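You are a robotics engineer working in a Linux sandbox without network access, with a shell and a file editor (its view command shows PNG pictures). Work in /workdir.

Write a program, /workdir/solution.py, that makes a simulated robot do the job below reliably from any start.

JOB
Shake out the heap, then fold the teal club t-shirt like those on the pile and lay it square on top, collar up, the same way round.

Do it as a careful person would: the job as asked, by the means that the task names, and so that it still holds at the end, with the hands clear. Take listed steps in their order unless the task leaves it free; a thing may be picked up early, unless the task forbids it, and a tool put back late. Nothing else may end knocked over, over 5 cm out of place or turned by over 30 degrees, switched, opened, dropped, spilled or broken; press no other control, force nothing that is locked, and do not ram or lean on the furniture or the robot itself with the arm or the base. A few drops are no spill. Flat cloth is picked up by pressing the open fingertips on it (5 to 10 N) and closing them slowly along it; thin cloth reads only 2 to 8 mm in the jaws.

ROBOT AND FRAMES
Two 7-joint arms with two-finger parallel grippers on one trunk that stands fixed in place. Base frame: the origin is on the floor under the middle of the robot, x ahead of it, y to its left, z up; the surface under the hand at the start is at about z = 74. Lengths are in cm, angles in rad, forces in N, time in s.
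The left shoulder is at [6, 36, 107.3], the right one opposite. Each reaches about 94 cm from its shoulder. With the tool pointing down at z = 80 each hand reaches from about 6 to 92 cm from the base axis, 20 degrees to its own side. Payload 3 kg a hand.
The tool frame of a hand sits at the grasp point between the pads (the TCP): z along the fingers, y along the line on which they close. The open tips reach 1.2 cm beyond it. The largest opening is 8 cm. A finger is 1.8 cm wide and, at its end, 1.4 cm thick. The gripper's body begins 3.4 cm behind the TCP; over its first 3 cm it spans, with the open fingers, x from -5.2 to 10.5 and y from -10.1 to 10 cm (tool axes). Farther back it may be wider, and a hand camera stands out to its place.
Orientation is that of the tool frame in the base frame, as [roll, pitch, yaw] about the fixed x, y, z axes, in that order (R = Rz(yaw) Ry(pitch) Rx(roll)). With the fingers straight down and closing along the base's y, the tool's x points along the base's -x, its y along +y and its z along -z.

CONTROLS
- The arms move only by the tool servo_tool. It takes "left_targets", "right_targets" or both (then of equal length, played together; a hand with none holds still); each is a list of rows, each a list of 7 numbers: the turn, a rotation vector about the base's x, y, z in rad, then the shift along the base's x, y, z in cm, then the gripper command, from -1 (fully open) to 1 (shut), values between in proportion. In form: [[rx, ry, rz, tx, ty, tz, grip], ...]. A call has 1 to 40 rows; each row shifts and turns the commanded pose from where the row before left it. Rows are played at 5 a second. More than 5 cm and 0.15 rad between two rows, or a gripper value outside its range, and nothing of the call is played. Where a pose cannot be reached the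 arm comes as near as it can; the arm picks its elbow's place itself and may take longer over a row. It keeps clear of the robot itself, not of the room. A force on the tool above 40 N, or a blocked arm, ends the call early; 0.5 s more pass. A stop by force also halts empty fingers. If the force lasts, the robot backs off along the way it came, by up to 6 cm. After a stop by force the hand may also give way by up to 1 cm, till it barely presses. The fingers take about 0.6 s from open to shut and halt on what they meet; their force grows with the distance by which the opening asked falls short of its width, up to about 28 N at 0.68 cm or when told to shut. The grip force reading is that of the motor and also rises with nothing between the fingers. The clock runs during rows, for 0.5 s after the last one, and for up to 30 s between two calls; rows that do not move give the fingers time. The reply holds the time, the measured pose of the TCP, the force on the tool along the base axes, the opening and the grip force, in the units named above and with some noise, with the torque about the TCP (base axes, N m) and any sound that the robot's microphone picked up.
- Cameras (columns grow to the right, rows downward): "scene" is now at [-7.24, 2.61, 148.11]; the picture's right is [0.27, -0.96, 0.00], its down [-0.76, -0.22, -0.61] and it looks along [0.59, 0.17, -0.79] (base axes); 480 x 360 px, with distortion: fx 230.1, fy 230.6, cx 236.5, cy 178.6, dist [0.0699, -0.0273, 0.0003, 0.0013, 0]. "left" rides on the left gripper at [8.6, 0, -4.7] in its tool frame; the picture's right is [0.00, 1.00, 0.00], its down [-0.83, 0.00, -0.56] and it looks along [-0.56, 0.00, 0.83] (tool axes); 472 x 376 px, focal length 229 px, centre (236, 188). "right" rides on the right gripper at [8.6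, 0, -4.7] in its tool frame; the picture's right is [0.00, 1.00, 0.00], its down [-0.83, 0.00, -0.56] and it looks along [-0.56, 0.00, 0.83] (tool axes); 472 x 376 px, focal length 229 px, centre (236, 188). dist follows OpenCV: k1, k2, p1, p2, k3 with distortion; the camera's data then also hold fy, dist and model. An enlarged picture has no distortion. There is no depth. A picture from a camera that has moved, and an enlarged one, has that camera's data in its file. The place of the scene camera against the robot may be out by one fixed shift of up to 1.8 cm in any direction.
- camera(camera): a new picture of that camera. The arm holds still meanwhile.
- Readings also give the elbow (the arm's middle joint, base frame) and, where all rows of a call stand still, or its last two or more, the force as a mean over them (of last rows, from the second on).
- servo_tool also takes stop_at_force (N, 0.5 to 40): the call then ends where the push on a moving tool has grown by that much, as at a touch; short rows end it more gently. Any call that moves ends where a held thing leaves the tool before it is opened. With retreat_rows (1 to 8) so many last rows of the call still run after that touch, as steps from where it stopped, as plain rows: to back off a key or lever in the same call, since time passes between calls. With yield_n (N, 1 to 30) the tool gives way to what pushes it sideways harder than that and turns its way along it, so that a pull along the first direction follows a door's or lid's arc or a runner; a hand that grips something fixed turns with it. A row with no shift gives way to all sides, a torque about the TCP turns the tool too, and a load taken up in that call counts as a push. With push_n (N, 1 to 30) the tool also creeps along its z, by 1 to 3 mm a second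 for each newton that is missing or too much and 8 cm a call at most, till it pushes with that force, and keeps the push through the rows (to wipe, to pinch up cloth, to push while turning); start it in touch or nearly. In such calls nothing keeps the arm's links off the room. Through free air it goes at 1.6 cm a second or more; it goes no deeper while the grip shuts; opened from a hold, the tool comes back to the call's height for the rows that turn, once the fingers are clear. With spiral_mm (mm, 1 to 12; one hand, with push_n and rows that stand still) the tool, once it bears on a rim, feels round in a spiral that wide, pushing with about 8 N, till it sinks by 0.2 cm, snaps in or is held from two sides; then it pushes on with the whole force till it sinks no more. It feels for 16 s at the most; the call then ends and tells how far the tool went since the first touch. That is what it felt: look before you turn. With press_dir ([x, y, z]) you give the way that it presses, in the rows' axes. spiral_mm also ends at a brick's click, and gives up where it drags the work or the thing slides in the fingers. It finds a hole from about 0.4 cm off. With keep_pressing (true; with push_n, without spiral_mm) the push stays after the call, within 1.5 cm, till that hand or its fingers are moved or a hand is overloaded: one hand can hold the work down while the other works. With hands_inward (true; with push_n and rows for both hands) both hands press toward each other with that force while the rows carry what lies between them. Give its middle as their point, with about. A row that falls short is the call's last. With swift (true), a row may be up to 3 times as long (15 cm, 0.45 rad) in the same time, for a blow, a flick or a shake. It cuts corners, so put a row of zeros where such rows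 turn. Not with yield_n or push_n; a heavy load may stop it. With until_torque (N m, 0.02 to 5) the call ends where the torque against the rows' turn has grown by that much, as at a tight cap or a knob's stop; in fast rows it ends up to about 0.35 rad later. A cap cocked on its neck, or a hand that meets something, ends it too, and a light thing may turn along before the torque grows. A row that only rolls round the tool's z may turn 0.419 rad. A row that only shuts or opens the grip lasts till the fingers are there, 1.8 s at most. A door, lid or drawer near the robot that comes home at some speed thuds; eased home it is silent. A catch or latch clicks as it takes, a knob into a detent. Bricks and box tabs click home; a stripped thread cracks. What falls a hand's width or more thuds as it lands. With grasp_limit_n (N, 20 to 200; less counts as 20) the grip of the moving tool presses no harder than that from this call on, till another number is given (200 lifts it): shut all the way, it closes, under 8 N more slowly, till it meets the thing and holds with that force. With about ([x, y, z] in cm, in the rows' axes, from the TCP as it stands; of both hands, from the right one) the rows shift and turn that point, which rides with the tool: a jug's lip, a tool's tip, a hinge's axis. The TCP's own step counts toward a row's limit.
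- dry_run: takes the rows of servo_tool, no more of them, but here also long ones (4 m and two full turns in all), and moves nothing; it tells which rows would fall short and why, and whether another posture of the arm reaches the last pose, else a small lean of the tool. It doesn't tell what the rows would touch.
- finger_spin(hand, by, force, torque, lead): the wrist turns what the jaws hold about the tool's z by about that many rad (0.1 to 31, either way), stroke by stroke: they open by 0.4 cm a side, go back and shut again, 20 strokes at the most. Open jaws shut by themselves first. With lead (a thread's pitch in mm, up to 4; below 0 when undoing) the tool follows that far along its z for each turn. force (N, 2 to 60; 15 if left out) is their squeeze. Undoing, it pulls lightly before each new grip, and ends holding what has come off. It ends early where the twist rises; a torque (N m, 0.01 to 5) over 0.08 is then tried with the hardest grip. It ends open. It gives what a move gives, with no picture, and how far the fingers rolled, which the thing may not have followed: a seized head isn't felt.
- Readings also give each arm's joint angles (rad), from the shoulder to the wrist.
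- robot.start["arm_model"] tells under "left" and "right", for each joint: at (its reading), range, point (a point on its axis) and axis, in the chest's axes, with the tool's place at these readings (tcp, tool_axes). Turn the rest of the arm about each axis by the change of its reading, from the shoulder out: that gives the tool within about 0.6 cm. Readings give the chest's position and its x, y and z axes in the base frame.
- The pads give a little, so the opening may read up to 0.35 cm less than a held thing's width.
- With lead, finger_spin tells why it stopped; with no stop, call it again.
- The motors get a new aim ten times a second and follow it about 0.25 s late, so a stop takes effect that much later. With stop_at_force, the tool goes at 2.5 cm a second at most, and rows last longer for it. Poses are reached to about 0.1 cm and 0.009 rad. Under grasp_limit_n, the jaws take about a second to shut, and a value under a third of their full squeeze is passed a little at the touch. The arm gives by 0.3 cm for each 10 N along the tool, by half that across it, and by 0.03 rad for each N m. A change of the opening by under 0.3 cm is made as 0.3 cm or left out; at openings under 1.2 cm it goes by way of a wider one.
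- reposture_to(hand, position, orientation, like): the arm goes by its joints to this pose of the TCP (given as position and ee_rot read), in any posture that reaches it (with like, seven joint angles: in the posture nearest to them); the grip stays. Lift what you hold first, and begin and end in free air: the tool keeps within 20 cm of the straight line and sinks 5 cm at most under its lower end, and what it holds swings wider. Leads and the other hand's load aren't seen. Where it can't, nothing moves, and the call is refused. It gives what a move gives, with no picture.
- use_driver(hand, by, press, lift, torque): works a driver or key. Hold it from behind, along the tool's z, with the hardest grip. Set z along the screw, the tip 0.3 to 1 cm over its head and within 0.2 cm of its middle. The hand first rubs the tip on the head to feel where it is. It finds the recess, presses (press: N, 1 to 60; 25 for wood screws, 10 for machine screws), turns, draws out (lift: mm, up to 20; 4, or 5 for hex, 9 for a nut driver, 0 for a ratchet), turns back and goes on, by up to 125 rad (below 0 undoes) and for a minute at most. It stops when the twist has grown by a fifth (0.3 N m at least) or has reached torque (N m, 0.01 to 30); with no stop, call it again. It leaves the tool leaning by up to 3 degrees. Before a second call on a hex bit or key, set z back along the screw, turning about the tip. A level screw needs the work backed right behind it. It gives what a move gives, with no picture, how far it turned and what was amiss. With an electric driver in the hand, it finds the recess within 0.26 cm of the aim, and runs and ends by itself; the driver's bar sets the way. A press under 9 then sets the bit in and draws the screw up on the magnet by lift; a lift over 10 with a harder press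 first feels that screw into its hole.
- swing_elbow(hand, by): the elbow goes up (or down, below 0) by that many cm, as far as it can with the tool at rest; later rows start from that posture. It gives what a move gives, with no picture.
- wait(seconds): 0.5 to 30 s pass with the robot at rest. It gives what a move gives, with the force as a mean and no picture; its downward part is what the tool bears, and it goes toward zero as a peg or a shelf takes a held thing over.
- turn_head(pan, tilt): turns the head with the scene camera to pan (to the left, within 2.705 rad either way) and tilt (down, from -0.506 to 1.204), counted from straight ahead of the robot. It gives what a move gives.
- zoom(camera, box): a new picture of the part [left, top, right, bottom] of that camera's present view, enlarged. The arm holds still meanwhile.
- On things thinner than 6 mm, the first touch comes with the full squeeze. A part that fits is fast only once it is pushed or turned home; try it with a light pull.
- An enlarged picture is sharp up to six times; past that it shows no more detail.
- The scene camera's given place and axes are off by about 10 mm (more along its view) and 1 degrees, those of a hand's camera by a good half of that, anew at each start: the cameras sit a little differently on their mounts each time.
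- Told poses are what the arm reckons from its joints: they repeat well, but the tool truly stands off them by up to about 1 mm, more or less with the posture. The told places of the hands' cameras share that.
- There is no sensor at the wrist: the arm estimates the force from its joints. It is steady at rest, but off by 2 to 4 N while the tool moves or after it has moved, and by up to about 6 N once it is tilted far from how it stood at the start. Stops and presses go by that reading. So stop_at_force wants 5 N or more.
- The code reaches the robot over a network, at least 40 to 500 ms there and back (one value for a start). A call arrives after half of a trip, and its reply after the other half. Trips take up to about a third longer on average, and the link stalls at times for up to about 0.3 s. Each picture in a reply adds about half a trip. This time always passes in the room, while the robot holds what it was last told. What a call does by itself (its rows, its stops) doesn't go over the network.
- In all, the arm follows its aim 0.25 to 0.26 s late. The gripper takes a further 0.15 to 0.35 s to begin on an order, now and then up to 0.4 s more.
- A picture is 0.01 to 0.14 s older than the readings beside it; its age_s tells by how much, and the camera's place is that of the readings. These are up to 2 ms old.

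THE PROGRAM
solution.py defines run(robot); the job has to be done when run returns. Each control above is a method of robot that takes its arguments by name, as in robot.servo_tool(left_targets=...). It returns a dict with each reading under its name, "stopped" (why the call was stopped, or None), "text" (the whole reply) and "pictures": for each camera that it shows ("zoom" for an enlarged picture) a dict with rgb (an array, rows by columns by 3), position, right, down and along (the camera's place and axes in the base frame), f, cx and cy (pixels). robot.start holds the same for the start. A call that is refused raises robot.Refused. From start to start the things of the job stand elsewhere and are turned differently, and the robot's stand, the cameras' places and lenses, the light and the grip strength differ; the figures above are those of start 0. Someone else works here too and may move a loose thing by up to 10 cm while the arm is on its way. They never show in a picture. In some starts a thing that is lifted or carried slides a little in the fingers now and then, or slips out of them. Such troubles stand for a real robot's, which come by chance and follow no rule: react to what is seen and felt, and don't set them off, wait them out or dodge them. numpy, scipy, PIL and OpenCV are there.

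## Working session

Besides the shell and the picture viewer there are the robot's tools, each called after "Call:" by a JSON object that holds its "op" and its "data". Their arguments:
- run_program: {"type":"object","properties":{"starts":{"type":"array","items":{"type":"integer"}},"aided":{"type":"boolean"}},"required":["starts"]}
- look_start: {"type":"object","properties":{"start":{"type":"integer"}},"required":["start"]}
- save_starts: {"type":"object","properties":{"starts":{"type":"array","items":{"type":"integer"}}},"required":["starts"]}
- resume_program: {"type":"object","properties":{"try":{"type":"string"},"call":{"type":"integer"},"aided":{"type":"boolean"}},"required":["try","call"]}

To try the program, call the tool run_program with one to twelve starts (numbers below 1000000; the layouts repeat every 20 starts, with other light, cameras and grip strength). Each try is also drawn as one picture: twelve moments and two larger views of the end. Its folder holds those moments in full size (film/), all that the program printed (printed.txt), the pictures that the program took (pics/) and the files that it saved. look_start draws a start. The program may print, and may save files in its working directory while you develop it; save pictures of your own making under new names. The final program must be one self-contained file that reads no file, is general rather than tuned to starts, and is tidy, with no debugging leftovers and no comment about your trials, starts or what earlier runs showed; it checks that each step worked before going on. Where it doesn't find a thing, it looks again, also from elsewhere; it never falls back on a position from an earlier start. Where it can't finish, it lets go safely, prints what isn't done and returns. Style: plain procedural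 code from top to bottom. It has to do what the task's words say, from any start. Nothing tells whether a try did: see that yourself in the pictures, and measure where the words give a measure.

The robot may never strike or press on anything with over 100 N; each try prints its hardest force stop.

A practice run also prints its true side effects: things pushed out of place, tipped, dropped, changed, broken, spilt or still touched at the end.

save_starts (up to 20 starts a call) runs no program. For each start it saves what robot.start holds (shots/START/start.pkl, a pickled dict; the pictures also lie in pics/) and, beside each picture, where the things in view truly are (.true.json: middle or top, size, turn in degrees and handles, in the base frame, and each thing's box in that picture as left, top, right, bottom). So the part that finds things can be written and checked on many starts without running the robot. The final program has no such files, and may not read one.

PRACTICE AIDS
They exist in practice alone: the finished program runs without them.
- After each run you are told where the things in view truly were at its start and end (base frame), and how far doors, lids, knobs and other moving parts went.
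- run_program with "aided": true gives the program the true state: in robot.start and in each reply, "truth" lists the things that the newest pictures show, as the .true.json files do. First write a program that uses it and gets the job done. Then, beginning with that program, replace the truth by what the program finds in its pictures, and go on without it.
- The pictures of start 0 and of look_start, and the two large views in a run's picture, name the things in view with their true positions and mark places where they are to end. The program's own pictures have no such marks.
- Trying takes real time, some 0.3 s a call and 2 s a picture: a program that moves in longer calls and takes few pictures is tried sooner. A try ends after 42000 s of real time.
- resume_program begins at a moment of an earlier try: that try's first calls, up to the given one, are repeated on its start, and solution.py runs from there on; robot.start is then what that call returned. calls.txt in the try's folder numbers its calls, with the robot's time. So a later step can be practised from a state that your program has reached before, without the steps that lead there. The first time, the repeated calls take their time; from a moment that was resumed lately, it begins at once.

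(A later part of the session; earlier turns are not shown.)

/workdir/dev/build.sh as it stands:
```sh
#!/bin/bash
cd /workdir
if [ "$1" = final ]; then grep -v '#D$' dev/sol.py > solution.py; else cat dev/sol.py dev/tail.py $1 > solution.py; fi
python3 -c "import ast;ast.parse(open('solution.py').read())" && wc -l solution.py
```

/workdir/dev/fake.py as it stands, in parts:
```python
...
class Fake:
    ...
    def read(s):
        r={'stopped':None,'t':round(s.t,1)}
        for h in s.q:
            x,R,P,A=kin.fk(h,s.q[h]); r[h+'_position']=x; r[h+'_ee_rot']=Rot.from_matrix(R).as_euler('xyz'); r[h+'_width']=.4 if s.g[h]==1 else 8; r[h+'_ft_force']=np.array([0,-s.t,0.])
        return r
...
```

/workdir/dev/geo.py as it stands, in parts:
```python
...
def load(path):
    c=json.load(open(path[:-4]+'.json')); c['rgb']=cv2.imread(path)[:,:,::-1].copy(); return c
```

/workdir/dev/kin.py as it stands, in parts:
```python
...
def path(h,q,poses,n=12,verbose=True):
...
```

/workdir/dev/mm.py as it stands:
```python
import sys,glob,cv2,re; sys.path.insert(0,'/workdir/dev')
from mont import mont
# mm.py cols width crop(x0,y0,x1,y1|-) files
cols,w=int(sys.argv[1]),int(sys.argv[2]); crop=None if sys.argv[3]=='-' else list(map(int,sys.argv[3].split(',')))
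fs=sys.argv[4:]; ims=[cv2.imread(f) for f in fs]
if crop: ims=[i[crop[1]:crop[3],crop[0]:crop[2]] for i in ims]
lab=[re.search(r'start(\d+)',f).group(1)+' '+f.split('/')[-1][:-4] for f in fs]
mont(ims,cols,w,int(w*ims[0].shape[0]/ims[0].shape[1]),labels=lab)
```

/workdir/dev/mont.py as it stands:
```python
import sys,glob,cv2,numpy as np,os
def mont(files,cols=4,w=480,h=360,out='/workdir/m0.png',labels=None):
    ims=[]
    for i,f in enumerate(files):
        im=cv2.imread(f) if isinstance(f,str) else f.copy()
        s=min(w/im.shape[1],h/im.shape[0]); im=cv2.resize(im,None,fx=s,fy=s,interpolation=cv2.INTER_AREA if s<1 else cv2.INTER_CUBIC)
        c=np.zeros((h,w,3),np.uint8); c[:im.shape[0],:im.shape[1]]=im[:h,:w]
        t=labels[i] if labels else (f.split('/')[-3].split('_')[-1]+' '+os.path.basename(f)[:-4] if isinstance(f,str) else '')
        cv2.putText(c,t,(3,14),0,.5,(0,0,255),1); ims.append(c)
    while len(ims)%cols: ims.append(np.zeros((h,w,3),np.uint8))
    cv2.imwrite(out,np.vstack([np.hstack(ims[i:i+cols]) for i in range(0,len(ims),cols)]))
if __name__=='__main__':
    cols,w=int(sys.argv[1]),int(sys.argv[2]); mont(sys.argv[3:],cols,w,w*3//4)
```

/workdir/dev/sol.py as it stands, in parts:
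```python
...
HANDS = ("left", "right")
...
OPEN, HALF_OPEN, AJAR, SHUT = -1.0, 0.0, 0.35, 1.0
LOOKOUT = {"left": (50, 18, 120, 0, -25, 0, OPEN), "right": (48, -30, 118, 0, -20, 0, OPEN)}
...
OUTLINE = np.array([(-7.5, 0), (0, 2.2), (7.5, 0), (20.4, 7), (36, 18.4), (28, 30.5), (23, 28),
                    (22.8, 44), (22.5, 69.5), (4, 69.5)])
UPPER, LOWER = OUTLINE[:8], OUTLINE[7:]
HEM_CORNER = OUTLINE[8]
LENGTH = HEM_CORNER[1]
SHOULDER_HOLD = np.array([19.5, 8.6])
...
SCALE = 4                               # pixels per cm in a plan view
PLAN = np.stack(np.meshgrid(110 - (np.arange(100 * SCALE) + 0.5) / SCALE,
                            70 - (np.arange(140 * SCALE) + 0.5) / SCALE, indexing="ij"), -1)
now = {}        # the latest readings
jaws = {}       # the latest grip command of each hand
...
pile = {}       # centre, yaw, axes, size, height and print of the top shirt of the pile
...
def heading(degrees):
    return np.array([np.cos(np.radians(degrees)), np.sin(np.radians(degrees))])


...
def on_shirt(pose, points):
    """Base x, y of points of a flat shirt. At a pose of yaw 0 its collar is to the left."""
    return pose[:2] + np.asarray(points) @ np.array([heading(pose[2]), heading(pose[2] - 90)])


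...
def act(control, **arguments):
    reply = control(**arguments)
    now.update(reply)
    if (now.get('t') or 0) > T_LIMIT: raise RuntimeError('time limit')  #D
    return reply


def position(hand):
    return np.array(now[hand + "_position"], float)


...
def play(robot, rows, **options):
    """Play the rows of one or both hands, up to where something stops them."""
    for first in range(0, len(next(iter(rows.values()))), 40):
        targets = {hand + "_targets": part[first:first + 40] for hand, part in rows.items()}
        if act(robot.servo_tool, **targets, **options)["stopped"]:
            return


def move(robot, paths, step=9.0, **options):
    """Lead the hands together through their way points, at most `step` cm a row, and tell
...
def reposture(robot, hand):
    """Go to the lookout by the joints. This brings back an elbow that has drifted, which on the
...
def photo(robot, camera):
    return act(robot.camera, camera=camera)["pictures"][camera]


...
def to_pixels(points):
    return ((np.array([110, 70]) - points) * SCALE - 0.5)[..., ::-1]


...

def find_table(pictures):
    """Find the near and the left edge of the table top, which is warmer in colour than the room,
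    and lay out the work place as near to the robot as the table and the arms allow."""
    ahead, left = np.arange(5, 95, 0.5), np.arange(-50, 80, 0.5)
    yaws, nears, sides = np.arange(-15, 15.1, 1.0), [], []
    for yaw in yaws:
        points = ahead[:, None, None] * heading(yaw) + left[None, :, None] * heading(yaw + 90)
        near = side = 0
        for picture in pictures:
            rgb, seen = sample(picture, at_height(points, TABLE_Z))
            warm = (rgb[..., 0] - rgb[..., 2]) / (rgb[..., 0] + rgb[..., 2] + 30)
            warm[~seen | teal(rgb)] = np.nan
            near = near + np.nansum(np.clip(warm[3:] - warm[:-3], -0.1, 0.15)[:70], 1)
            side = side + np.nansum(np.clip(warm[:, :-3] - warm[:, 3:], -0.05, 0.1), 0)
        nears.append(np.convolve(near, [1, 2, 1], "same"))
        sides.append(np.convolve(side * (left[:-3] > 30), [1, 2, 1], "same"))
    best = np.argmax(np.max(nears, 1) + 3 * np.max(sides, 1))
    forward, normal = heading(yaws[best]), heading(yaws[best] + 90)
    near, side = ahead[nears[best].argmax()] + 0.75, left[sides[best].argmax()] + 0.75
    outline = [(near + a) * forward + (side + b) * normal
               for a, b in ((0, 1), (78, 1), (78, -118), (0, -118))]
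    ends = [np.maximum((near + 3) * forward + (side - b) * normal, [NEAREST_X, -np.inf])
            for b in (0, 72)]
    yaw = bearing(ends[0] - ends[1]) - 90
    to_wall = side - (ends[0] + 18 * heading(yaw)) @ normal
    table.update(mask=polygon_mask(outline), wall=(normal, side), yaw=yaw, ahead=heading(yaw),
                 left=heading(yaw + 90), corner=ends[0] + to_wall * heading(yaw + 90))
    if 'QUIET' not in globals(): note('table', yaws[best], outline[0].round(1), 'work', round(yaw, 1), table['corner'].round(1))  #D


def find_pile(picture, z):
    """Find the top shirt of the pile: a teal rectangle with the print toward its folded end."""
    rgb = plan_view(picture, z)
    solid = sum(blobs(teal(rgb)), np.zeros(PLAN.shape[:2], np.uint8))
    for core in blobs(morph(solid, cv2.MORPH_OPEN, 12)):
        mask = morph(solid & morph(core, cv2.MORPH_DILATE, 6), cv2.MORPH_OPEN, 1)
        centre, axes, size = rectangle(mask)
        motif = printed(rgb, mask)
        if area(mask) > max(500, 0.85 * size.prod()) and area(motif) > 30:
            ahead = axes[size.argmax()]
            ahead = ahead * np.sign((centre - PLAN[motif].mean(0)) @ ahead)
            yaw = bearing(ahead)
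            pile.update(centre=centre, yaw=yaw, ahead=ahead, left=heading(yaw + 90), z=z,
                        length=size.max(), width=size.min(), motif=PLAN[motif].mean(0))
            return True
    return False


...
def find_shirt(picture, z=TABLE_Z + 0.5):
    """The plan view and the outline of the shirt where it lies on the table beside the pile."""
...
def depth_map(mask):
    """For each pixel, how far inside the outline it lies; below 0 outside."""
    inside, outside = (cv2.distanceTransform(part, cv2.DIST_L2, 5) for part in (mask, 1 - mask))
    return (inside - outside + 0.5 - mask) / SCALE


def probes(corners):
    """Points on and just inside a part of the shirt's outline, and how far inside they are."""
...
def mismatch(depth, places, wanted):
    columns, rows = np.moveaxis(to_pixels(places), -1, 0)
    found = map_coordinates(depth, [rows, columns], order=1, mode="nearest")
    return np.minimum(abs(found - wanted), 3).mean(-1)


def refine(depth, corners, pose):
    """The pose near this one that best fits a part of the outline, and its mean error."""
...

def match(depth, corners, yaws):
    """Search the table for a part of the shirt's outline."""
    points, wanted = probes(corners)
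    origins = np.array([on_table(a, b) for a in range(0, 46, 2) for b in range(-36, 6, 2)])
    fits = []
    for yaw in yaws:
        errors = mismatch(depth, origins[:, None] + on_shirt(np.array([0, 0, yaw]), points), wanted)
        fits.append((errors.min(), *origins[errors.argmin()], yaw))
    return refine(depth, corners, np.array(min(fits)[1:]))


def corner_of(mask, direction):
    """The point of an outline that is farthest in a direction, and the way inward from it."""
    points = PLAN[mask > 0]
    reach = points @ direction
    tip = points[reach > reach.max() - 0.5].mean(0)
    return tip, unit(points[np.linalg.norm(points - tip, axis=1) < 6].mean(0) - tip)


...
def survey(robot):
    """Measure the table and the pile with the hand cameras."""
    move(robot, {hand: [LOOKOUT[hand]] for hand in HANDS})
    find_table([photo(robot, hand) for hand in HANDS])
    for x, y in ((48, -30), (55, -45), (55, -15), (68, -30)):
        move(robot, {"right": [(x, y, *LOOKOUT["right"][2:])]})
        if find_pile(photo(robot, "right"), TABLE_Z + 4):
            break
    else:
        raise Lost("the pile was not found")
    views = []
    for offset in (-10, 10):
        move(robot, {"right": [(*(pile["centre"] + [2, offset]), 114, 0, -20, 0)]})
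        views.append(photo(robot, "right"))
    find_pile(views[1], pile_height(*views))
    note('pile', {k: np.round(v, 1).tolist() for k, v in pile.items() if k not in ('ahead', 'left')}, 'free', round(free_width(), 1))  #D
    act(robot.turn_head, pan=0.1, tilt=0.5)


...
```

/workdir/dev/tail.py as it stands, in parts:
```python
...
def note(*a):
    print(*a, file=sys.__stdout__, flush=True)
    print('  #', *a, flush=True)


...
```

```bash
cd /workdir; cat > dev/x_t.py <<'E'

def job(robot):
    now.update(robot.start)
    jaws.update(left=OPEN, right=OPEN)
    move(robot, {hand: [LOOKOUT[hand]] for hand in HANDS})
    st = lambda w: note(w, now['t'], np.round(now['left_elbow']), np.round(now['left_joint angles'], 2))
    for mode in (0, 1, 2, 3):
        reposture(robot, 'left')
        move(robot, {'left': [(58, 49, 86, 97, 0, 0)]}); st('at')
        if mode >= 2:
            q = np.array(now['left_joint angles']); s = 0.2 * (mode - 2)
            act(robot.reposture_to, hand='left', position=position('left').tolist(), orientation=now['left_ee_rot'], like=[0.25 - s, q[1], s, q[3], 0, q[5], 1.6]); st('rep')
        move(robot, {'left': [(58, 49, 80, 97, 0, 0), (58, 49, 104, 92, 0, 0), (58, 49, 134, 92, 20, 0)]}); st('top')
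        if mode == 1:
            act(robot.swing_elbow, hand='left', by=5); st('swung')
        move(robot, {'left': [(57, 47, 126, 92, 10, 0), (46, 47, 116, 92, -3, 0)]}, step=3.5); st('mid')
        move(robot, {'left': [(36, 47, 108, 92, -15, 0)]}, step=3.5); st('mid')
        move(robot, {'left': [(27, 47, 101, 92, -25, 0)]}, step=3.5); st('near')
        move(robot, {'left': [(58, 47, 86, 92, -15, 0), (58, 35, 102, 92, 0, 0), LOOKOUT['left']]})
    for wig, n in ((0, 2), (0.002, 8), (0.006, 8)):
        move(robot, {'left': [(50, 38, 90, 0, 0, 0, OPEN), (50, 38, 79, 0, 0, 0), (50, 38, 76, 0, 0, 0)]}); t = now['t']
        g = [OPEN] * 3 + np.linspace(OPEN, SHUT, n + 1)[1:].tolist()
        play(robot, {'left': [[0, 0, wig * (-1) ** i, 0, 0, 0, v] for i, v in enumerate(g)] + [[0] * 6 + [SHUT]] * (wig > 0)}, push_n=10)
        note('pinch', wig, round(now['t'] - t, 1), position('left'), now['left_width'], now['left_ft_force'])
E
dev/build.sh dev/x_t.py
```

```text
935 solution.py
```

Call:
{"op": "run_program", "data": {"starts": [8], "aided": true}}

```text
start 8: the program ran to its end; ended at 85 s after 38 calls; force stops 1, the hardest at 40 N; side effects: none; picture: runs/013_start8/film.png
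truly, at the start (base frame, cm): teal club t-shirt middle [50.7, 5.9, 78.4], its own corners (two of the hem, then the upper outer ends) [[60.0, 5.6, 74.3], [49.4, 4.2, 74.2], [60.1, 17.4, 75.2], [56.8, -0.8, 74.1]], the middle of its top edge [40.2, 10.3, 74.4], 12% lying open; yellow cloth middle [72.7, -41.2, 76.6], its own corners [[70.5, -41.0, 74.1], [74.8, -51.8, 75.6], [80.0, -33.7, 76.0], [76.1, -27.7, 74.2]], 21% lying open; folded club t-shirt middle [45.8, -35.2, 76.9], turned -96.0 degrees; folded club t-shirt middle [46.6, -35.7, 74.9], turned -98.0 degrees
truly, at the end (base frame, cm): teal club t-shirt middle [50.7, 5.9, 78.4], its own corners (two of the hem, then the upper outer ends) [[60.0, 5.6, 74.3], [49.4, 4.2, 74.2], [60.1, 17.4, 75.2], [56.8, -0.8, 74.1]], the middle of its top edge [40.2, 10.3, 74.4], 12% lying open; folded club t-shirt middle [45.8, -35.2, 76.9], turned -96.0 degrees; folded club t-shirt middle [46.6, -35.7, 74.9], turned -98.0 degrees
at 5.9 [ 23.  39. 135.] [-0.14  0.31 -0.1   2.28  0.06  0.56  1.41]
top 9.2 [  6.  37. 140.] [-0.13 -0.23 -0.13  1.74  0.05  1.3   1.34]
mid 11.5 [  0.  36. 139.] [-0.15 -0.43 -0.09  2.27 -0.05  1.35  1.39]
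mid 13.9 [ -4.  35. 138.] [-0.2  -0.56 -0.1   2.55 -0.12  1.41  1.36]
near 15.4 [ -7.  34. 137.] [-0.24 -0.67 -0.12  2.81 -0.21  1.42  1.36]
at 22.5 [ 23.  39. 135.] [-0.12  0.31 -0.13  2.27  0.07  0.56  1.4 ]
top 25.6 [  6.  37. 140.] [-0.1  -0.24 -0.15  1.74  0.05  1.3   1.35]
swung 26.7 [  6.  37. 140.] [-0.1  -0.24 -0.15  1.74  0.05  1.3   1.35]
mid 29.9 [  0.  36. 140.] [-0.13 -0.43 -0.11  2.26 -0.06  1.35  1.39]
mid 31.5 [ -4.  35. 138.] [-0.18 -0.57 -0.11  2.56 -0.13  1.4   1.38]
near 33.2 [ -7.  34. 137.] [-0.24 -0.67 -0.12  2.81 -0.21  1.42  1.36]
at 40.1 [ 23.  39. 135.] [-0.12  0.31 -0.12  2.28  0.08  0.56  1.4 ]
rep 41.4 [ 23.  39. 135.] [-0.07  0.31 -0.16  2.28  0.1   0.56  1.38]
top 43.7 [  6.  38. 140.] [-0.06 -0.24 -0.18  1.74  0.04  1.3   1.36]
mid 46.1 [  0.  37. 139.] [-0.05 -0.43 -0.18  2.26 -0.09  1.35  1.41]
mid 47.7 [ -4.  36. 138.] [-0.11 -0.57 -0.17  2.56 -0.16  1.41  1.41]
near 49.2 [ -8.  36. 137.] [-0.16 -0.67 -0.2   2.8  -0.24  1.44  1.4 ]
at 56.8 [ 23.  39. 135.] [-0.13  0.31 -0.11  2.28  0.06  0.56  1.41]
rep 57.9 [ 23.  40. 135.] [-0.19  0.3  -0.06  2.28  0.03  0.56  1.43]
top 61.1 [  7.  37. 140.] [-0.18 -0.23 -0.09  1.74  0.07  1.3   1.33]
mid 63.5 [  0.  35. 139.] [-0.2  -0.43 -0.06  2.28 -0.04  1.34  1.37]
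mid 65.9 [ -4.  34. 138.] [-0.24 -0.56 -0.06  2.55 -0.11  1.41  1.35]
near 67.5 [ -7.  33. 137.] [-0.29 -0.67 -0.07  2.81 -0.19  1.42  1.34]
pinch 0 2.4 [50.02 37.98 75.23] 0.0 [-1.4, 1.6, 1.1]
pinch 0.002 3.2 [50.   38.01 75.24] 0.0 [0.0, 0.2, 8.1]
pinch 0.006 2.1 [50.   37.97 75.23] 3.96 [-2.4, 0.3, 3.0]
calls 38 sim 84.8 real 68
```

```bash
cd /workdir; tail -22 runs/013_start8/log.txt | cut -c1-250; grep -A1 'withdraw\|overview\|reposture' runs/012_start2/log.txt | grep '^     l' | head -12; for d in runs/012*; do python3 - $d <<'E'
import sys,re
L=open(sys.argv[1]+'/log.txt').read().split('\n'); o=[]
for i,l in enumerate(L):
    m=re.match(r'     l .*elb \[(.*?)\]',l)
    if m:
        e=[float(v) for v in m.group(1).split()]
        if e[1]>=41: o.append((L[i-1].split()[2],int(e[0]),int(e[1])))
print(sys.argv[1][-2:],o)
E
done
```

```text
     r [ 48.1 -29.9 118. ] w 7.99 F [-0.9, 2.6, -1.3] elb [  8. -36. 140.] q [ 0.12 -0.2   0.    1.96  0.04  1.72  0.12]
     TRUE [[60.0, 5.6, 74.3], [49.4, 4.2, 74.2], [60.1, 17.4, 75.2], [56.8, -0.8, 74.1]] neck [40.2, 10.3, 74.4] open 0.12 top 88.4
  # pinch 0 2.4 [50.02 37.98 75.23] 0.0 [-1.4, 1.6, 1.1]
[35] servo_tool  rows 5 real 1 t 77.7 
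     l [50.  38.  76.1] w 7.99 F [1.0, -1.1, 3.2] elb [ 26.  37. 133.] q [-0.06  0.41  0.01  2.55  0.    0.18 -0.04]
     r [ 48.1 -29.9 118. ] w 7.99 F [-1.1, 2.1, -0.8] elb [  8. -36. 140.] q [ 0.12 -0.2   0.    1.96  0.04  1.72  0.12]
     TRUE [[60.0, 5.6, 74.3], [49.4, 4.2, 74.2], [60.1, 17.4, 75.2], [56.8, -0.8, 74.1]] neck [40.2, 10.3, 74.4] open 0.12 top 88.4
[36] servo_tool  rows 12 real 3 t 80.9 
     l [50.  38.  75.2] w 0.0 F [0.0, 0.2, 8.1] elb [ 27.  37. 132.] q [-0.05  0.44  0.    2.54 -0.    0.16 -0.04]
     r [ 48.1 -29.9 118. ] w 7.99 F [-0.9, 2.2, -1.3] elb [  8. -36. 140.] q [ 0.12 -0.2   0.    1.96  0.04  1.72  0.12]
     TRUE [[60.0, 5.6, 74.3], [49.4, 4.2, 74.2], [60.1, 17.4, 75.2], [56.8, -0.8, 74.1]] neck [40.2, 10.3, 74.4] open 0.12 top 88.4
  # pinch 0.002 3.2 [50.   38.01 75.24] 0.0 [0.0, 0.2, 8.1]
[37] servo_tool  rows 5 real 2 t 82.7 
     l [50.  38.  75.8] w 7.95 F [-1.7, -0.8, 1.6] elb [ 26.  37. 133.] q [-0.05  0.42  0.    2.55 -0.    0.18 -0.04]
     r [ 48.1 -29.9 118. ] w 7.99 F [0.2, 1.1, 0.0] elb [  8. -36. 140.] q [ 0.12 -0.2   0.    1.96  0.04  1.72  0.12]
     TRUE [[60.0, 5.6, 74.3], [49.4, 4.2, 74.2], [60.1, 17.4, 75.2], [56.8, -0.8, 74.1]] neck [40.2, 10.3, 74.4] open 0.12 top 88.4
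[38] servo_tool  rows 12 real 2 t 84.8 stopped in row 7 (left hand): the force on the tool passed its limit at 40 N (the readings are from after the stop); the commanded pose is now the measured one
     l [50.  38.  75.2] w 3.96 F [-2.4, 0.3, 3.0] elb [ 27.  37. 132.] q [-0.05  0.44  0.    2.54 -0.    0.16 -0.04]
     r [ 48.1 -29.9 118. ] w 7.99 F [-1.5, 1.0, -0.2] elb [  8. -36. 140.] q [ 0.12 -0.2   0.    1.96  0.04  1.72  0.12]
     TRUE [[60.0, 5.6, 74.3], [49.4, 4.2, 74.2], [60.1, 17.4, 75.2], [56.8, -0.8, 74.1]] neck [40.2, 10.3, 74.4] open 0.12 top 88.4
  # pinch 0.006 2.1 [50.   37.97 75.23] 3.96 [-2.4, 0.3, 3.0]
  # calls 38 sim 84.8 real 68
     l [32.3 47.4 85. ] w 8.0 F [-0.4, -3.4, 0.1] elb [ 12.  38. 139.] q [-0.07 -0.08 -0.14  2.85 -0.71  0.84 -1.12]
     l [ 49.9  18.  120. ] w 8.0 F [0.4, -1.9, 1.1] elb [ 14.  33. 139.] q [0.18 0.01 0.15 1.68 0.13 1.87 0.34]
     l [28.9 45.6 78.5] w 7.97 F [0.3, -3.6, -0.2] elb [ 17.  39. 138.] q [ 0.05  0.1  -0.4   2.93 -0.19  0.49  1.44]
     l [ 49.9  18.1 120. ] w 7.97 F [1.4, -3.6, 1.0] elb [ 14.  33. 139.] q [ 0.55  0.   -0.22  1.69  0.14  1.86  0.34]
     l [ 50.  18. 120.] w 7.97 F [1.0, -2.6, 1.5] elb [ 14.  33. 139.] q [ 0.55  0.01 -0.22  1.68  0.14  1.86  0.34]
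     l [28.9 45.6 78.4] w 7.97 F [0.6, -3.5, -0.2] elb [ 17.  38. 138.] q [ 0.2   0.11 -0.52  2.93 -0.16  0.49  1.43]
     l [ 50.   18.1 120. ] w 7.97 F [-0.4, -3.0, 0.2] elb [ 14.  33. 139.] q [ 0.68  0.01 -0.36  1.68  0.14  1.87  0.33]
     l [ 50.  18. 120.] w 7.97 F [0.0, -2.3, -1.3] elb [ 14.  33. 139.] q [ 0.68  0.01 -0.36  1.68  0.14  1.87  0.34]
     l [ 50.  18. 120.] w 7.97 F [0.6, -2.8, 1.4] elb [ 14.  33. 139.] q [ 0.68  0.01 -0.36  1.68  0.14  1.87  0.34]
     l [ 50.   18.1 120. ] w 8.0 F [-0.7, -2.7, -0.4] elb [ 14.  33. 139.] q [0.23 0.01 0.09 1.68 0.14 1.86 0.34]
     l [ 55.  36. 108.] w 8.0 F [-0.2, -1.9, -0.1] elb [  9.  36. 140.] q [ 0.08 -0.18 -0.07  2.25 -0.01  1.07 -1.56]
     l [ 55.  36. 108.] w 8.0 F [0.4, -1.9, -0.1] elb [  9.  36. 140.] q [ 0.08 -0.18 -0.07  2.25 -0.01  1.07 -1.56]
t0 []
t1 []
10 []
13 []
15 [('lay_folded/carry', -11, 41), ('lay_folded/carry', -10, 41)]
t2 [('fold_sides/take_line', 6, 41), ('lay_folded/carry', 0, 43), ('set_down/let_go', 0, 43), ('set_down', 0, 42)]
t3 []
t4 []
t5 []
t6 []
t8 [('lay_folded/carry', -2, 41), ('lay_folded/carry', -1, 41)]
t9 []
```

```bash
cd /workdir; python3 - <<'E'
import re,glob,numpy as np,collections
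S=collections.defaultdict(list)
for d in sorted(glob.glob('runs/012_start*')):
    t0=0
    for l in open(d+'/log.txt'):
        m=re.match(r'\[\d+\] (\w+) (\S*) rows (\d+) real (\d+) t (\S+)',l)
        if m:
            k=(m.group(1)[:3],'/'.join(m.group(2).split('/')[-2:]), 'c' if m.group(3)=='8' and 'pinch' in m.group(2) else '')
            t=t0 if m.group(5)=='None' else float(m.group(5)); S[k].append((t-t0,int(m.group(4)))); t0=t
for k,v in sorted(S.items(),key=lambda kv:-sum(x[1] for x in kv[1]))[:24]:
    v=np.array(v); print(k,len(v),v.mean(0).round(1),v[:,0].min().round(1),v[:,0].max().round(1),int(v[:,1].sum()))
E
python3 dev/mm.py 8 230 130,170,370,350 runs/012_start{0,1,3,5}/d*_tip.png
```

```text
('ser', 'take_tip/pinch', 'c') 59 [  6.1 134. ] 2.4 9.5 7908
('ser', 'take_side/stretch', '') 100 [ 3.5 68.9] 1.6 8.1 6890
('ser', 'take_lowest/hang', '') 71 [ 3.3 79.8] 2.0 4.3 5669
('ser', 'take_lowest/trail', '') 56 [ 3.9 78.8] 2.7 5.0 4413
('ser', 'hang/shake', '') 56 [ 3.3 64.3] 2.7 4.6 3600
('ser', 'withdraw/let_go', '') 118 [ 1.9 26.5] 1.4 3.0 3132
('ser', 'grab_heap', '') 91 [ 3.6 32.9] 2.0 8.4 2993
('ser', 'take_side/carry', '') 38 [ 3.4 70.1] 3.2 4.1 2665
('ser', 'take_tip/pinch', '') 55 [ 2.4 48.2] 1.7 3.4 2649
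('ser', 'take_corner/pinch', 'c') 44 [ 3.6 49.2] 2.2 8.1 2163
('ser', 'take_side/withdraw', '') 36 [ 3.1 57. ] 2.9 3.7 2053
('ser', 'stretch/shake', '') 44 [ 2.4 44.8] 2.2 3.3 1971
('ser', 'take_line/pinch', 'c') 11 [  6.3 106.1] 3.0 9.0 1167
('ser', 'lay_folded/carry', '') 22 [ 3.4 51.5] 2.0 5.2 1134
('ser', 'take_side/pinch', 'c') 14 [ 3.8 62.6] 2.4 8.8 877
('ser', 'take_side/take_corner', '') 58 [ 1.9 15.1] 1.1 2.6 876
('ser', 'stretch/carry', '') 44 [ 1.  18.1] 0.7 1.8 795
('ser', 'lay_flat/carry', '') 9 [ 4.5 71.3] 3.9 4.9 642
('ser', 'take_corner/withdraw', '') 29 [ 3.1 20.2] 2.8 3.7 587
('ser', 'fold_onto_pile/move_abreast', '') 6 [ 5.2 94.7] 3.2 6.2 568
('ser', 'set_down', '') 48 [ 1.9 10.4] 1.0 2.9 499
('ser', 'grab_heap/pinch', 'c') 10 [ 3.1 43.1] 2.5 4.5 431
('ser', 'fold_sides/take_line', '') 8 [ 3.  49.8] 2.8 3.6 398
('ser', 'grab_heap/withdraw', '') 33 [ 2.8 10.1] 1.4 3.4 334
```

View /workdir/m0.png

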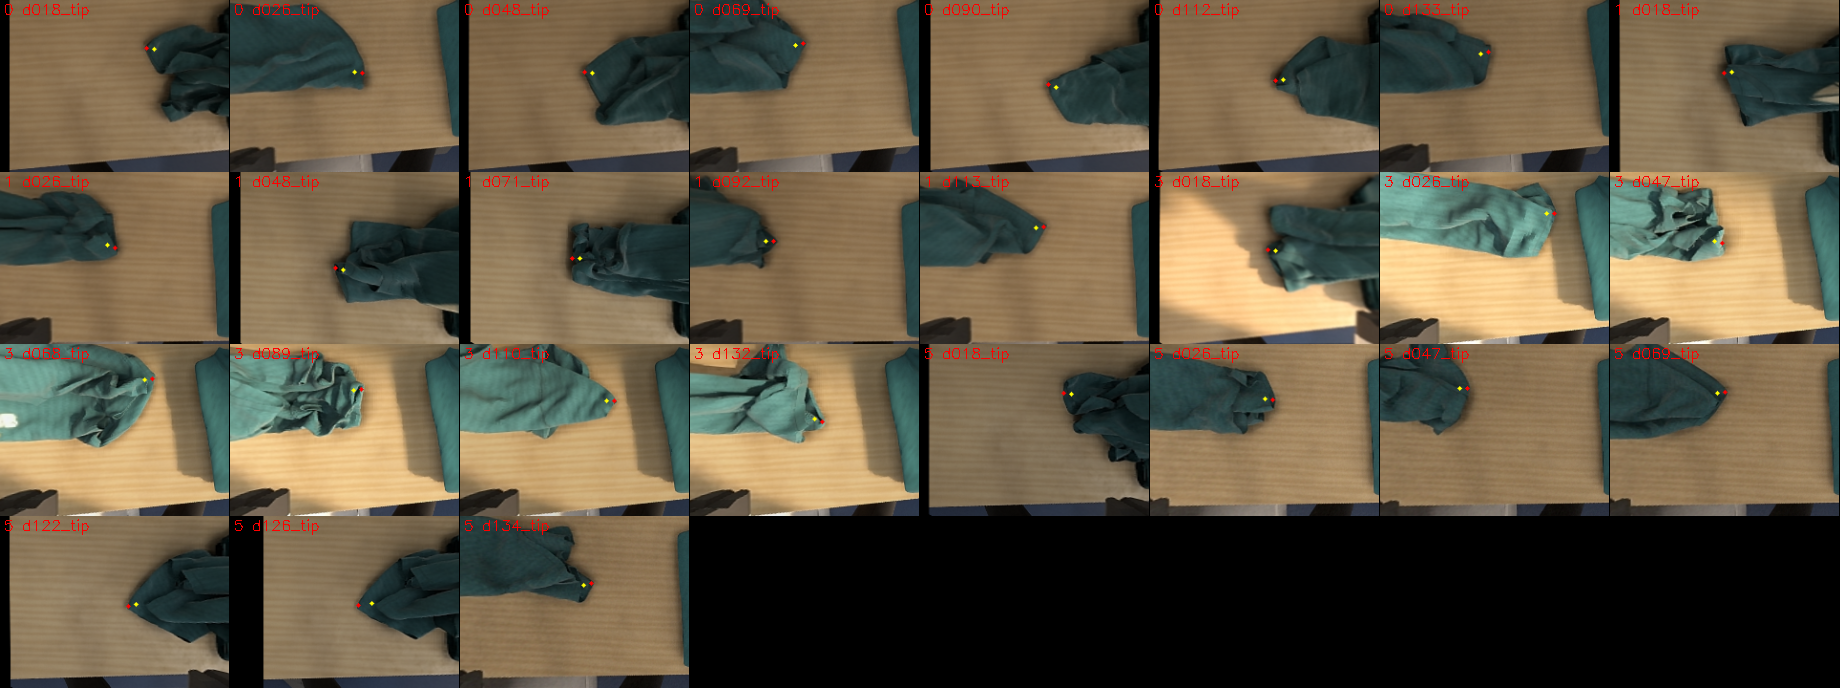

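```bash
cd /workdir; cat > dev/pinches.py <<'E'
import re,glob,sys,numpy as np
R=[]
for d in sorted(glob.glob(sys.argv[1])):
    L=open(d+'/log.txt').read().split('\n')
    for i,l in enumerate(L):
        if l.startswith('  # pinch') and '{' in l:
            T=[float(m.group(1)) for x in L[max(i-10,0):i] for m in [re.search(r' t ([\d.]+)',x)] if m and x[0]=='[']
            hs=eval(l[l.index('{'):l.index('}')+1])
            F=[[float(re.search(r'F \[(.*?)\]',x).group(1).split(',')[2]) for x in L[i-8:i] if x.startswith('     '+h+' ')] for h in hs]
            R.append((round(T[-1]-T[-2],1),d.split('start')[1],l.split()[2][-4:],*[f'{h}{v[0][2]}/{v[1]}/{f[-1]}' for (h,v),f in zip(hs.items(),F)]))
print(' | '.join(' '.join(map(str,r)) for r in sorted(R)))
E
python3 dev/pinches.py 'runs/012_*'
```

```text
2.5 9 heap r75.8/0.0/2.0 | 2.6 3 rner l75.6/0.34/9.3 | 2.6 4 rner r75.8/0.46/6.8 | 2.7 5 rner l75.6/0.31/6.6 | 2.7 9 heap r75.7/0.0/3.3 | 2.7 9 heap r75.7/0.0/4.3 | 2.8 0 rner l75.6/0.33/7.7 | 2.8 1 side l75.5/0.0/6.7 | 2.8 10 heap r75.9/0.0/2.8 | 2.8 15 side l75.5/0.35/8.2 | 2.8 4 rner l75.6/0.34/7.2 | 2.9 10 heap r75.9/0.0/1.7 | 2.9 10 heap r76.0/0.0/2.7 | 2.9 13 heap r75.9/0.23/6.0 | 2.9 5 rner l75.6/0.28/5.5 | 3.0 4 line l75.4/0.23/5.9 r75.6/0.16/6.8 | 3.2 3 rner l75.7/0.27/6.8 | 3.2 3 rner l75.7/0.39/7.4 | 3.2 4 _tip r75.5/0.33/6.7 | 3.2 6 _tip r76.1/2.26/3.9 | 3.3 4 _tip r76.2/2.35/1.9 | 3.3 6 rner r75.7/0.3/6.3 | 3.4 4 _tip r75.8/0.85/8.1 | 3.4 5 heap r75.5/0.25/6.5 | 3.5 0 rner r75.6/0.22/6.6 | 3.5 13 rner r75.6/0.0/7.3 | 3.5 3 _tip r75.7/0.79/6.1 | 3.5 6 rner l75.6/0.34/7.2 | 3.6 15 line l75.5/0.23/8.2 r75.6/0.39/7.6 | 3.6 9 heap r75.5/0.0/8.7 | 3.6 9 side l75.5/0.19/7.0 | 3.7 1 rner r75.6/0.24/7.5 | 3.7 13 rner l75.8/0.6/6.9 | 3.7 5 _tip l75.5/0.0/7.6 | 3.7 6 _tip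 r75.5/0.34/7.7 | 3.8 1 rner l75.6/0.36/8.4 | 3.8 1 rner r75.6/0.24/8.2 | 3.8 2 _tip l75.5/0.63/4.6 | 3.8 2 side l75.5/0.23/8.3 | 3.8 4 rner l75.9/0.23/6.6 | 3.8 4 side l75.4/0.23/6.9 | 3.9 1 rner l75.8/0.36/6.5 | 3.9 10 rner l75.6/0.0/5.9 | 3.9 13 _tip l76.0/0.78/5.8 | 3.9 5 _tip r75.7/0.39/7.0 | 4.0 0 rner r75.6/0.33/6.8 | 4.0 10 _tip l75.8/0.83/8.3 | 4.0 3 _tip r75.5/0.36/5.5 | 4.1 3 _tip l75.8/0.85/5.4 | 4.1 4 _tip l75.9/0.87/5.6 | 4.2 1 _tip l75.8/0.51/6.0 | 4.2 2 line l75.5/0.32/6.5 r75.6/0.47/7.1 | 4.2 3 rner l75.7/0.29/6.5 | 4.2 8 line l75.7/0.4/6.1 r75.8/0.43/6.4 | 4.3 13 _tip r75.9/0.78/5.8 | 4.3 15 pile l75.6/0.23/6.8 r75.6/0.3/7.1 | 4.3 5 _tip r75.7/0.42/7.1 | 4.3 6 _tip l75.4/0.45/6.3 | 4.4 0 rner r75.7/0.29/5.0 | 4.4 1 _tip l75.6/0.53/7.2 | 4.5 10 _tip r75.7/0.53/6.0 | 4.5 10 heap r75.5/0.0/6.9 | 4.5 13 _tip r75.6/0.44/6.8 | 4.6 0 _tip l75.4/0.42/7.7 | 4.6 0 _tip r75.6/0.44/6.5 | 4.6 2 _tip r75.5/0.45/7.5 | 4.8 9 _tip l75.5/0.49/6.3 | 4.9 6 _tip l75.4/0.38/6.2 | 5.0 5 _tip r75.6/0.22/7.3 | 5.2 9 line l75.5/0.3/7.1 r75.6/0.24/6.0 | 5.3 0 _tip l75.4/0.42/6.6 | 6.6 2 line l75.5/0.23/6.7 r75.6/0.36/6.8 | 6.7 5 _tip l75.5/0.39/7.0 | 6.8 3 _tip r75.7/0.42/7.0 | 7.2 4 rner l75.7/0.79/7.0 | 7.6 2 side l75.5/0.36/6.2 | 7.8 0 rner l75.6/0.75/7.3 | 7.9 9 _tip r75.5/0.37/6.8 | 8.0 1 _tip l75.9/0.83/6.7 | 8.0 15 _tip l75.5/0.62/6.8 | 8.0 3 _tip r75.5/0.39/7.1 | 8.0 3 rner l75.9/0.76/5.9 | 8.1 0 _tip r75.5/0.4/7.8 | 8.1 1 _tip r75.5/0.41/7.0 | 8.1 5 rner l75.6/0.0/7.7 | 8.1 6 rner l75.8/0.59/7.1 | 8.1 6 rner r75.6/0.46/7.1 | 8.2 0 _tip l75.4/0.44/8.0 | 8.2 13 _tip r75.7/0.44/6.8 | 8.2 15 line l75.7/0.6/7.2 r75.7/0.57/6.4 | 8.2 3 _tip r75.7/0.73/7.2 | 8.2 3 _tip r76.1/0.78/6.8 | 8.2 4 _tip l75.6/0.7/6.5 | 8.2 5 _tip l75.5/0.39/6.9 | 8.2 8 pile l75.8/0.26/6.4 r75.6/0.23/7.2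 | 8.3 15 _tip r75.4/0.53/6.9 | 8.3 15 line l75.7/0.71/7.1 r75.8/0.69/7.5 | 8.3 5 _tip r75.6/0.48/7.1 | 8.4 4 _tip r75.5/0.39/7.4 | 8.5 0 _tip l75.4/0.73/7.2 | 8.5 6 _tip l75.4/0.42/7.1 | 8.5 6 _tip r75.5/0.34/7.7 | 8.6 13 _tip l75.6/0.39/6.9 | 8.6 2 _tip l75.5/0.45/7.0 | 8.6 2 _tip r75.5/0.39/6.8 | 8.6 8 line l75.6/0.36/6.9 r75.8/0.66/7.5 | 8.8 8 line l75.5/0.33/6.8 r75.6/0.33/6.8 | 8.8 8 side l75.5/0.46/7.1 | 9.0 2 line l75.5/0.35/7.3 r75.6/0.64/6.2 | 9.1 8 _tip r75.4/0.4/6.8 | 9.2 1 _tip r75.5/0.53/7.2 | 9.2 8 _tip l75.5/0.43/7.5 | 9.4 0 _tip r75.8/0.66/7.3 | 9.5 1 _tip r75.6/0.59/6.6
```

```bash
cd /workdir; cp dev/sol.py dev/sol_012.py; cat dev/geo.py | head -20; cat > dev/off.py <<'E'
"""offline access to a run's state and pictures"""
import sys; sys.path.insert(0,'/workdir/dev')
import numpy as np, cv2, traceback, glob, re, geo
from mont import mont
G={'traceback':traceback,'T_LIMIT':1e9,'note':lambda *a:None,'show':lambda *a:None,'truly':lambda h:None,'V':0}
exec(compile(open('/workdir/dev/sol.py').read(),'sol','exec'),G)
def state(d):
    s=open(d+'/log.txt').read()
    m=re.search(r'# table (\S+) \[\s*(\S+)\s+(\S+?)\s*\]',s); yaw=float(m.group(1)); p=np.array([float(m.group(2)),float(m.group(3))])
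    P=eval(re.search(r'# pile (\{.*\})',s).group(1))
    return f"lay_out({yaw}, {p@G['heading'](yaw):.2f}, {p@G['heading'](yaw+90)-1:.2f}); pile.update({{k: np.array(v) if type(v) == list else v for k, v in {P}.items()}}); pile.update(ahead=heading(pile['yaw']), left=heading(pile['yaw'] + 90))"
def shots(d):
    try: exec(state(d),G)
    except AttributeError: pass
    fs=[f for f in sorted(glob.glob(d+'/pics/*.png')) if '/000_' not in f]; L=open(d+'/log.txt').read().split('\n'); k=0
    for i,l in enumerate(L):
        m=re.match(r'\[(\d+)\] (camera|zoom) (\S+)',l)
        if m:
            t=re.search(r'TRUE (\[\[.*\]\]) neck (\[.*?\])',L[i+1])
            yield int(m.group(1)),m.group(3),fs[k],(np.array(eval(t.group(1))+[eval(t.group(2))]) if t else None); k+=1
def draw(rgb,*pts):
    im=np.ascontiguousarray(np.clip(rgb,0,255).astype(np.uint8))
    for p,c in zip(pts,[(255,0,0),(255,255,0),(0,0,255),(255,0,255)]*3):
        for q in np.reshape(p,(-1,2)): cv2.circle(im,tuple(int(v) for v in G['to_pixels'](q)),3 if np.size(p)<12 else 1,c,-1)
    return im[...,::-1]
if __name__=='__main__': print(state(sys.argv[1]))
E
python3 - <<'E'
s=open('/workdir/dev/sol.py').read()
a=s.index('def find_table'); b=s.index('def find_pile')
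old=s[a:b]
new=old.replace('''colour than the room,
    and lay out the work place as near to the robot as the table and the arms allow."""''','''colour than the room:
    its yaw, and how far they are from the base."""''')
i=new.index('    forward, normal = heading')
new=new[:i]+'''    return yaws[best], ahead[nears[best].argmax()] + 0.75, left[sides[best].argmax()] + 0.75


def lay_out(table_yaw, near, side):
    """Lay out the work place as near to the robot as the table and the arms allow."""
    forward, normal = heading(table_yaw), heading(table_yaw + 90)
'''+new[new.index('    outline = [(near'):].replace("yaws[best]","table_yaw").replace("if 'QUIET' not in globals(): ","")
s=s[:a]+new+s[b:]
s=s.replace("    find_table([photo(robot, hand) for hand in HANDS])","    lay_out(*find_table([photo(robot, hand) for hand in HANDS]))")
a=s.index('def match'); b=s.index('def corner_of')
s=s[:a]+'''def match(depth, corners, yaws):
    """Search the table for a part of the shirt's outline."""
    points, wanted = probes(corners)
    places = PLAN[::6, ::6][depth[::6, ::6] > -3]
    fits = []
    for yaw in yaws:
        turned = on_shirt(np.array([0, 0, yaw]), points)
        origins = places - turned.mean(0)
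        errors = mismatch(depth, origins[:, None] + turned, wanted)
        fits.append((errors.min(), *origins[errors.argmin()], yaw))
    return min((refine(depth, corners, np.array(fit[1:])) for fit in sorted(fits)[:4]),
               key=lambda fit: fit[1])


'''+s[b:]
s=s.replace('''HEM_CORNER = OUTLINE[8]
''','''SLEEVE_TIP, HEM_CORNER = OUTLINE[4], OUTLINE[8]
SLEEVE = np.array([(27, 11.8), *OUTLINE[4:7]])
HEM = np.array([*OUTLINE[7:9], *(OUTLINE[8:6:-1] * [-1, 1])])
''')
open('/workdir/dev/sol.py','w').write(s)
E
cat > dev/t10.py <<'E'
from off import *
import time
globals().update(G); ims=[];lab=[]
for s in (0,1,3,4,5,6,10,13):
    for n,who,f,T in shots(f'runs/012_start{s}'):
        if who.startswith('take_side/overview'):
            t=time.time()
            rgb,mask=find_shirt(geo.load(f)); dep=depth_map(mask)
            fits=[]
            for sg in (1,-1):
                C=(SLEEVE*[sg,1])[::sg]; p,e=match(dep,C,range(0,360,8)); fits.append((e,on_shirt(p,probes(C)[0]),on_shirt(p,SLEEVE_TIP*[sg,1])))
            e,pts,tip=min(fits,key=lambda x:x[0]); ph,eh=match(dep,HEM,range(70,111,4))
            ims.append(draw(rgb,pts,tip,T[2:4,:2])[90:360,30:450]); lab.append(f'{s} {n} {e:.2f} {max(f[0] for f in fits):.2f} hem {eh:.2f} {time.time()-t:.1f}s')
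mont(ims,6,310,200,labels=lab)
E
python3 dev/t10.py
```

```text
import numpy as np, cv2, pickle, json
def project(cam,P):
    P=np.asarray(P,float); d=P-np.asarray(cam['position'])
    x=d@np.asarray(cam['right']); y=d@np.asarray(cam['down']); z=d@np.asarray(cam['along'])
    z=np.where(z<1e-3,1e-3,z)
    x=x/z;y=y/z
    if cam.get('dist') is not None:
        k1,k2,p1,p2,k3=cam['dist']; r2=x*x+y*y; r2c=np.minimum(r2,2.5)
        k=1+k1*r2c+k2*r2c**2+k3*r2c**3
        x,y=x*k+2*p1*x*y+p2*(r2+2*x*x), y*k+p1*(r2+2*y*y)+2*p2*x*y
    return np.stack([cam['f']*x+cam['cx'],cam.get('fy',cam['f'])*y+cam['cy']],-1)
def ortho(cam,z=74,x0=10,x1=110,y0=-80,y1=80,s=6):
    xs=x1-(np.arange(int((x1-x0)*s))+.5)/s; ys=y1-(np.arange(int((y1-y0)*s))+.5)/s
    X,Y=np.meshgrid(xs,ys,indexing='ij')
    uv=project(cam,np.stack([X,Y,np.full_like(X,z)],-1)).astype(np.float32)
    return cv2.remap(np.ascontiguousarray(cam['rgb']),uv[...,0],uv[...,1],cv2.INTER_CUBIC)
def grid(im,x0=10,x1=110,y0=-80,y1=80,s=6):
    im=im.copy()
    for x in range(int(np.ceil(x0/10)*10),int(x1)+1,10):
        r=int((x1-x)*s); cv2.line(im,(0,r),(12,r),(255,0,0),1); cv2.putText(im,str(x),(14,r+4),0,.4,(255,0,0),1)
```

View /workdir/m0.png

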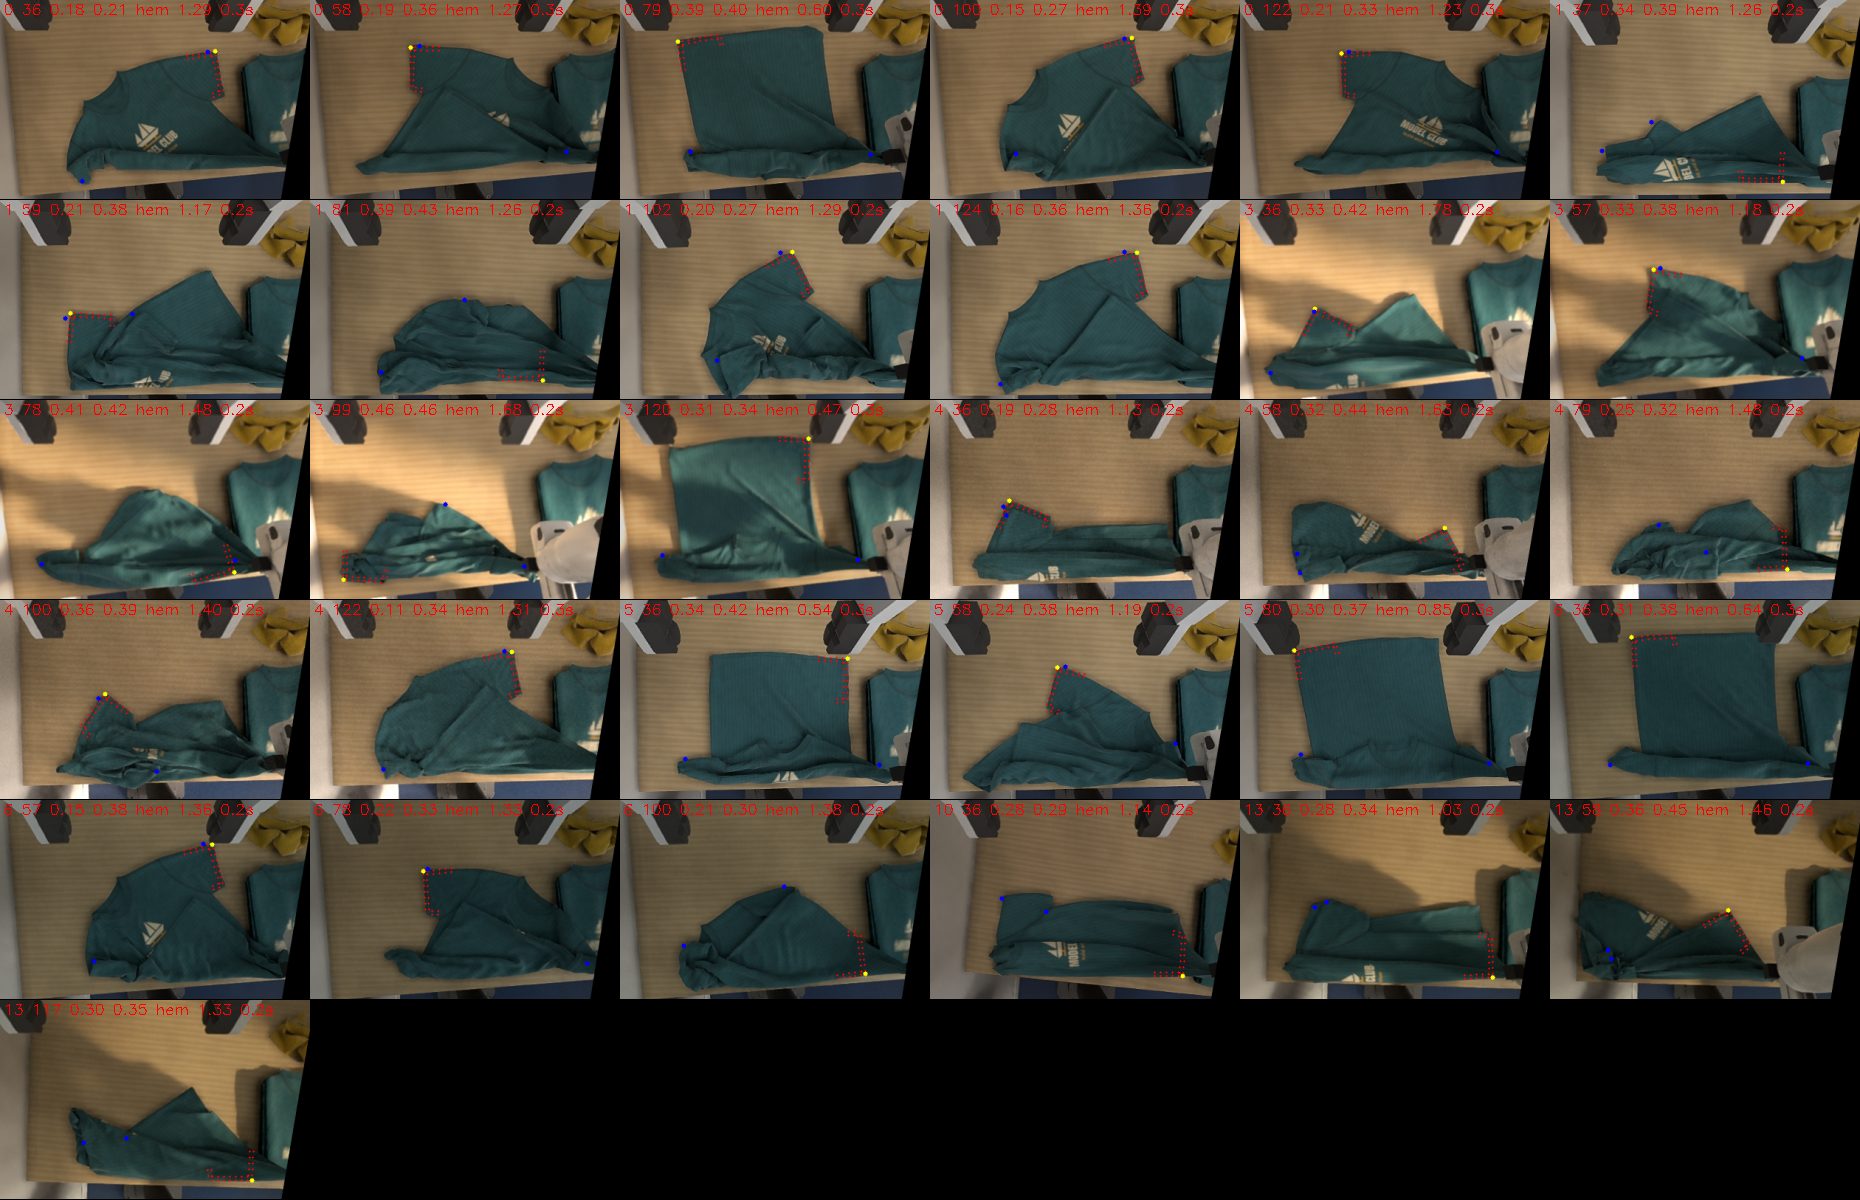

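```bash
cd /workdir; cat > dev/t11.py <<'E'
from off import *
globals().update(G); ims=[];lab=[]; res=[]
def tips(mask,direction,k,R):
    px=int(2*R*SCALE)|1; disc=cv2.getStructuringElement(cv2.MORPH_ELLIPSE,(px,px)).astype(np.float32)
    full=cv2.filter2D(mask.astype(np.float32),-1,disc/disc.sum())
    sc=np.where(mask>0,PLAN@direction-k*full,-1e3); return PLAN.reshape(-1,2)[sc.argmax()]
for s in (0,1,2,3,4,5,6,8,9,10,13,15):
    for n,who,f,T in shots(f'runs/012_start{s}'):
        if 'take_tip' in who:
            rgb,mask=find_shirt(geo.load(f)); d=np.array([0,1 if 'left' in f else -1])
            c=[tips(mask,d,k,R) for k,R in ((0,4),(15,4),(30,4),(60,4),(15,7),(30,7),(60,7))]
            res.append([np.linalg.norm(T[:4]-[*p,75],axis=1).min() for p in c])
            x,y=to_pixels(c[0]-d*9).astype(int)
            ims.append(draw(rgb,c[0],c[5],T[2:4,:2][T[2:4,2]<79],T[:2,:2][T[:2,2]<79])[y-65:y+65,x-55:x+55]); lab.append(f'{s} {n}')
print((np.array(res)<5).mean(0),len(res))
mont(ims,12,155,183,labels=lab)
E
python3 dev/t11.py
```

```text
[0.72413793 0.75862069 0.75862069 0.77586207 0.75862069 0.75862069
 0.77586207] 58
```

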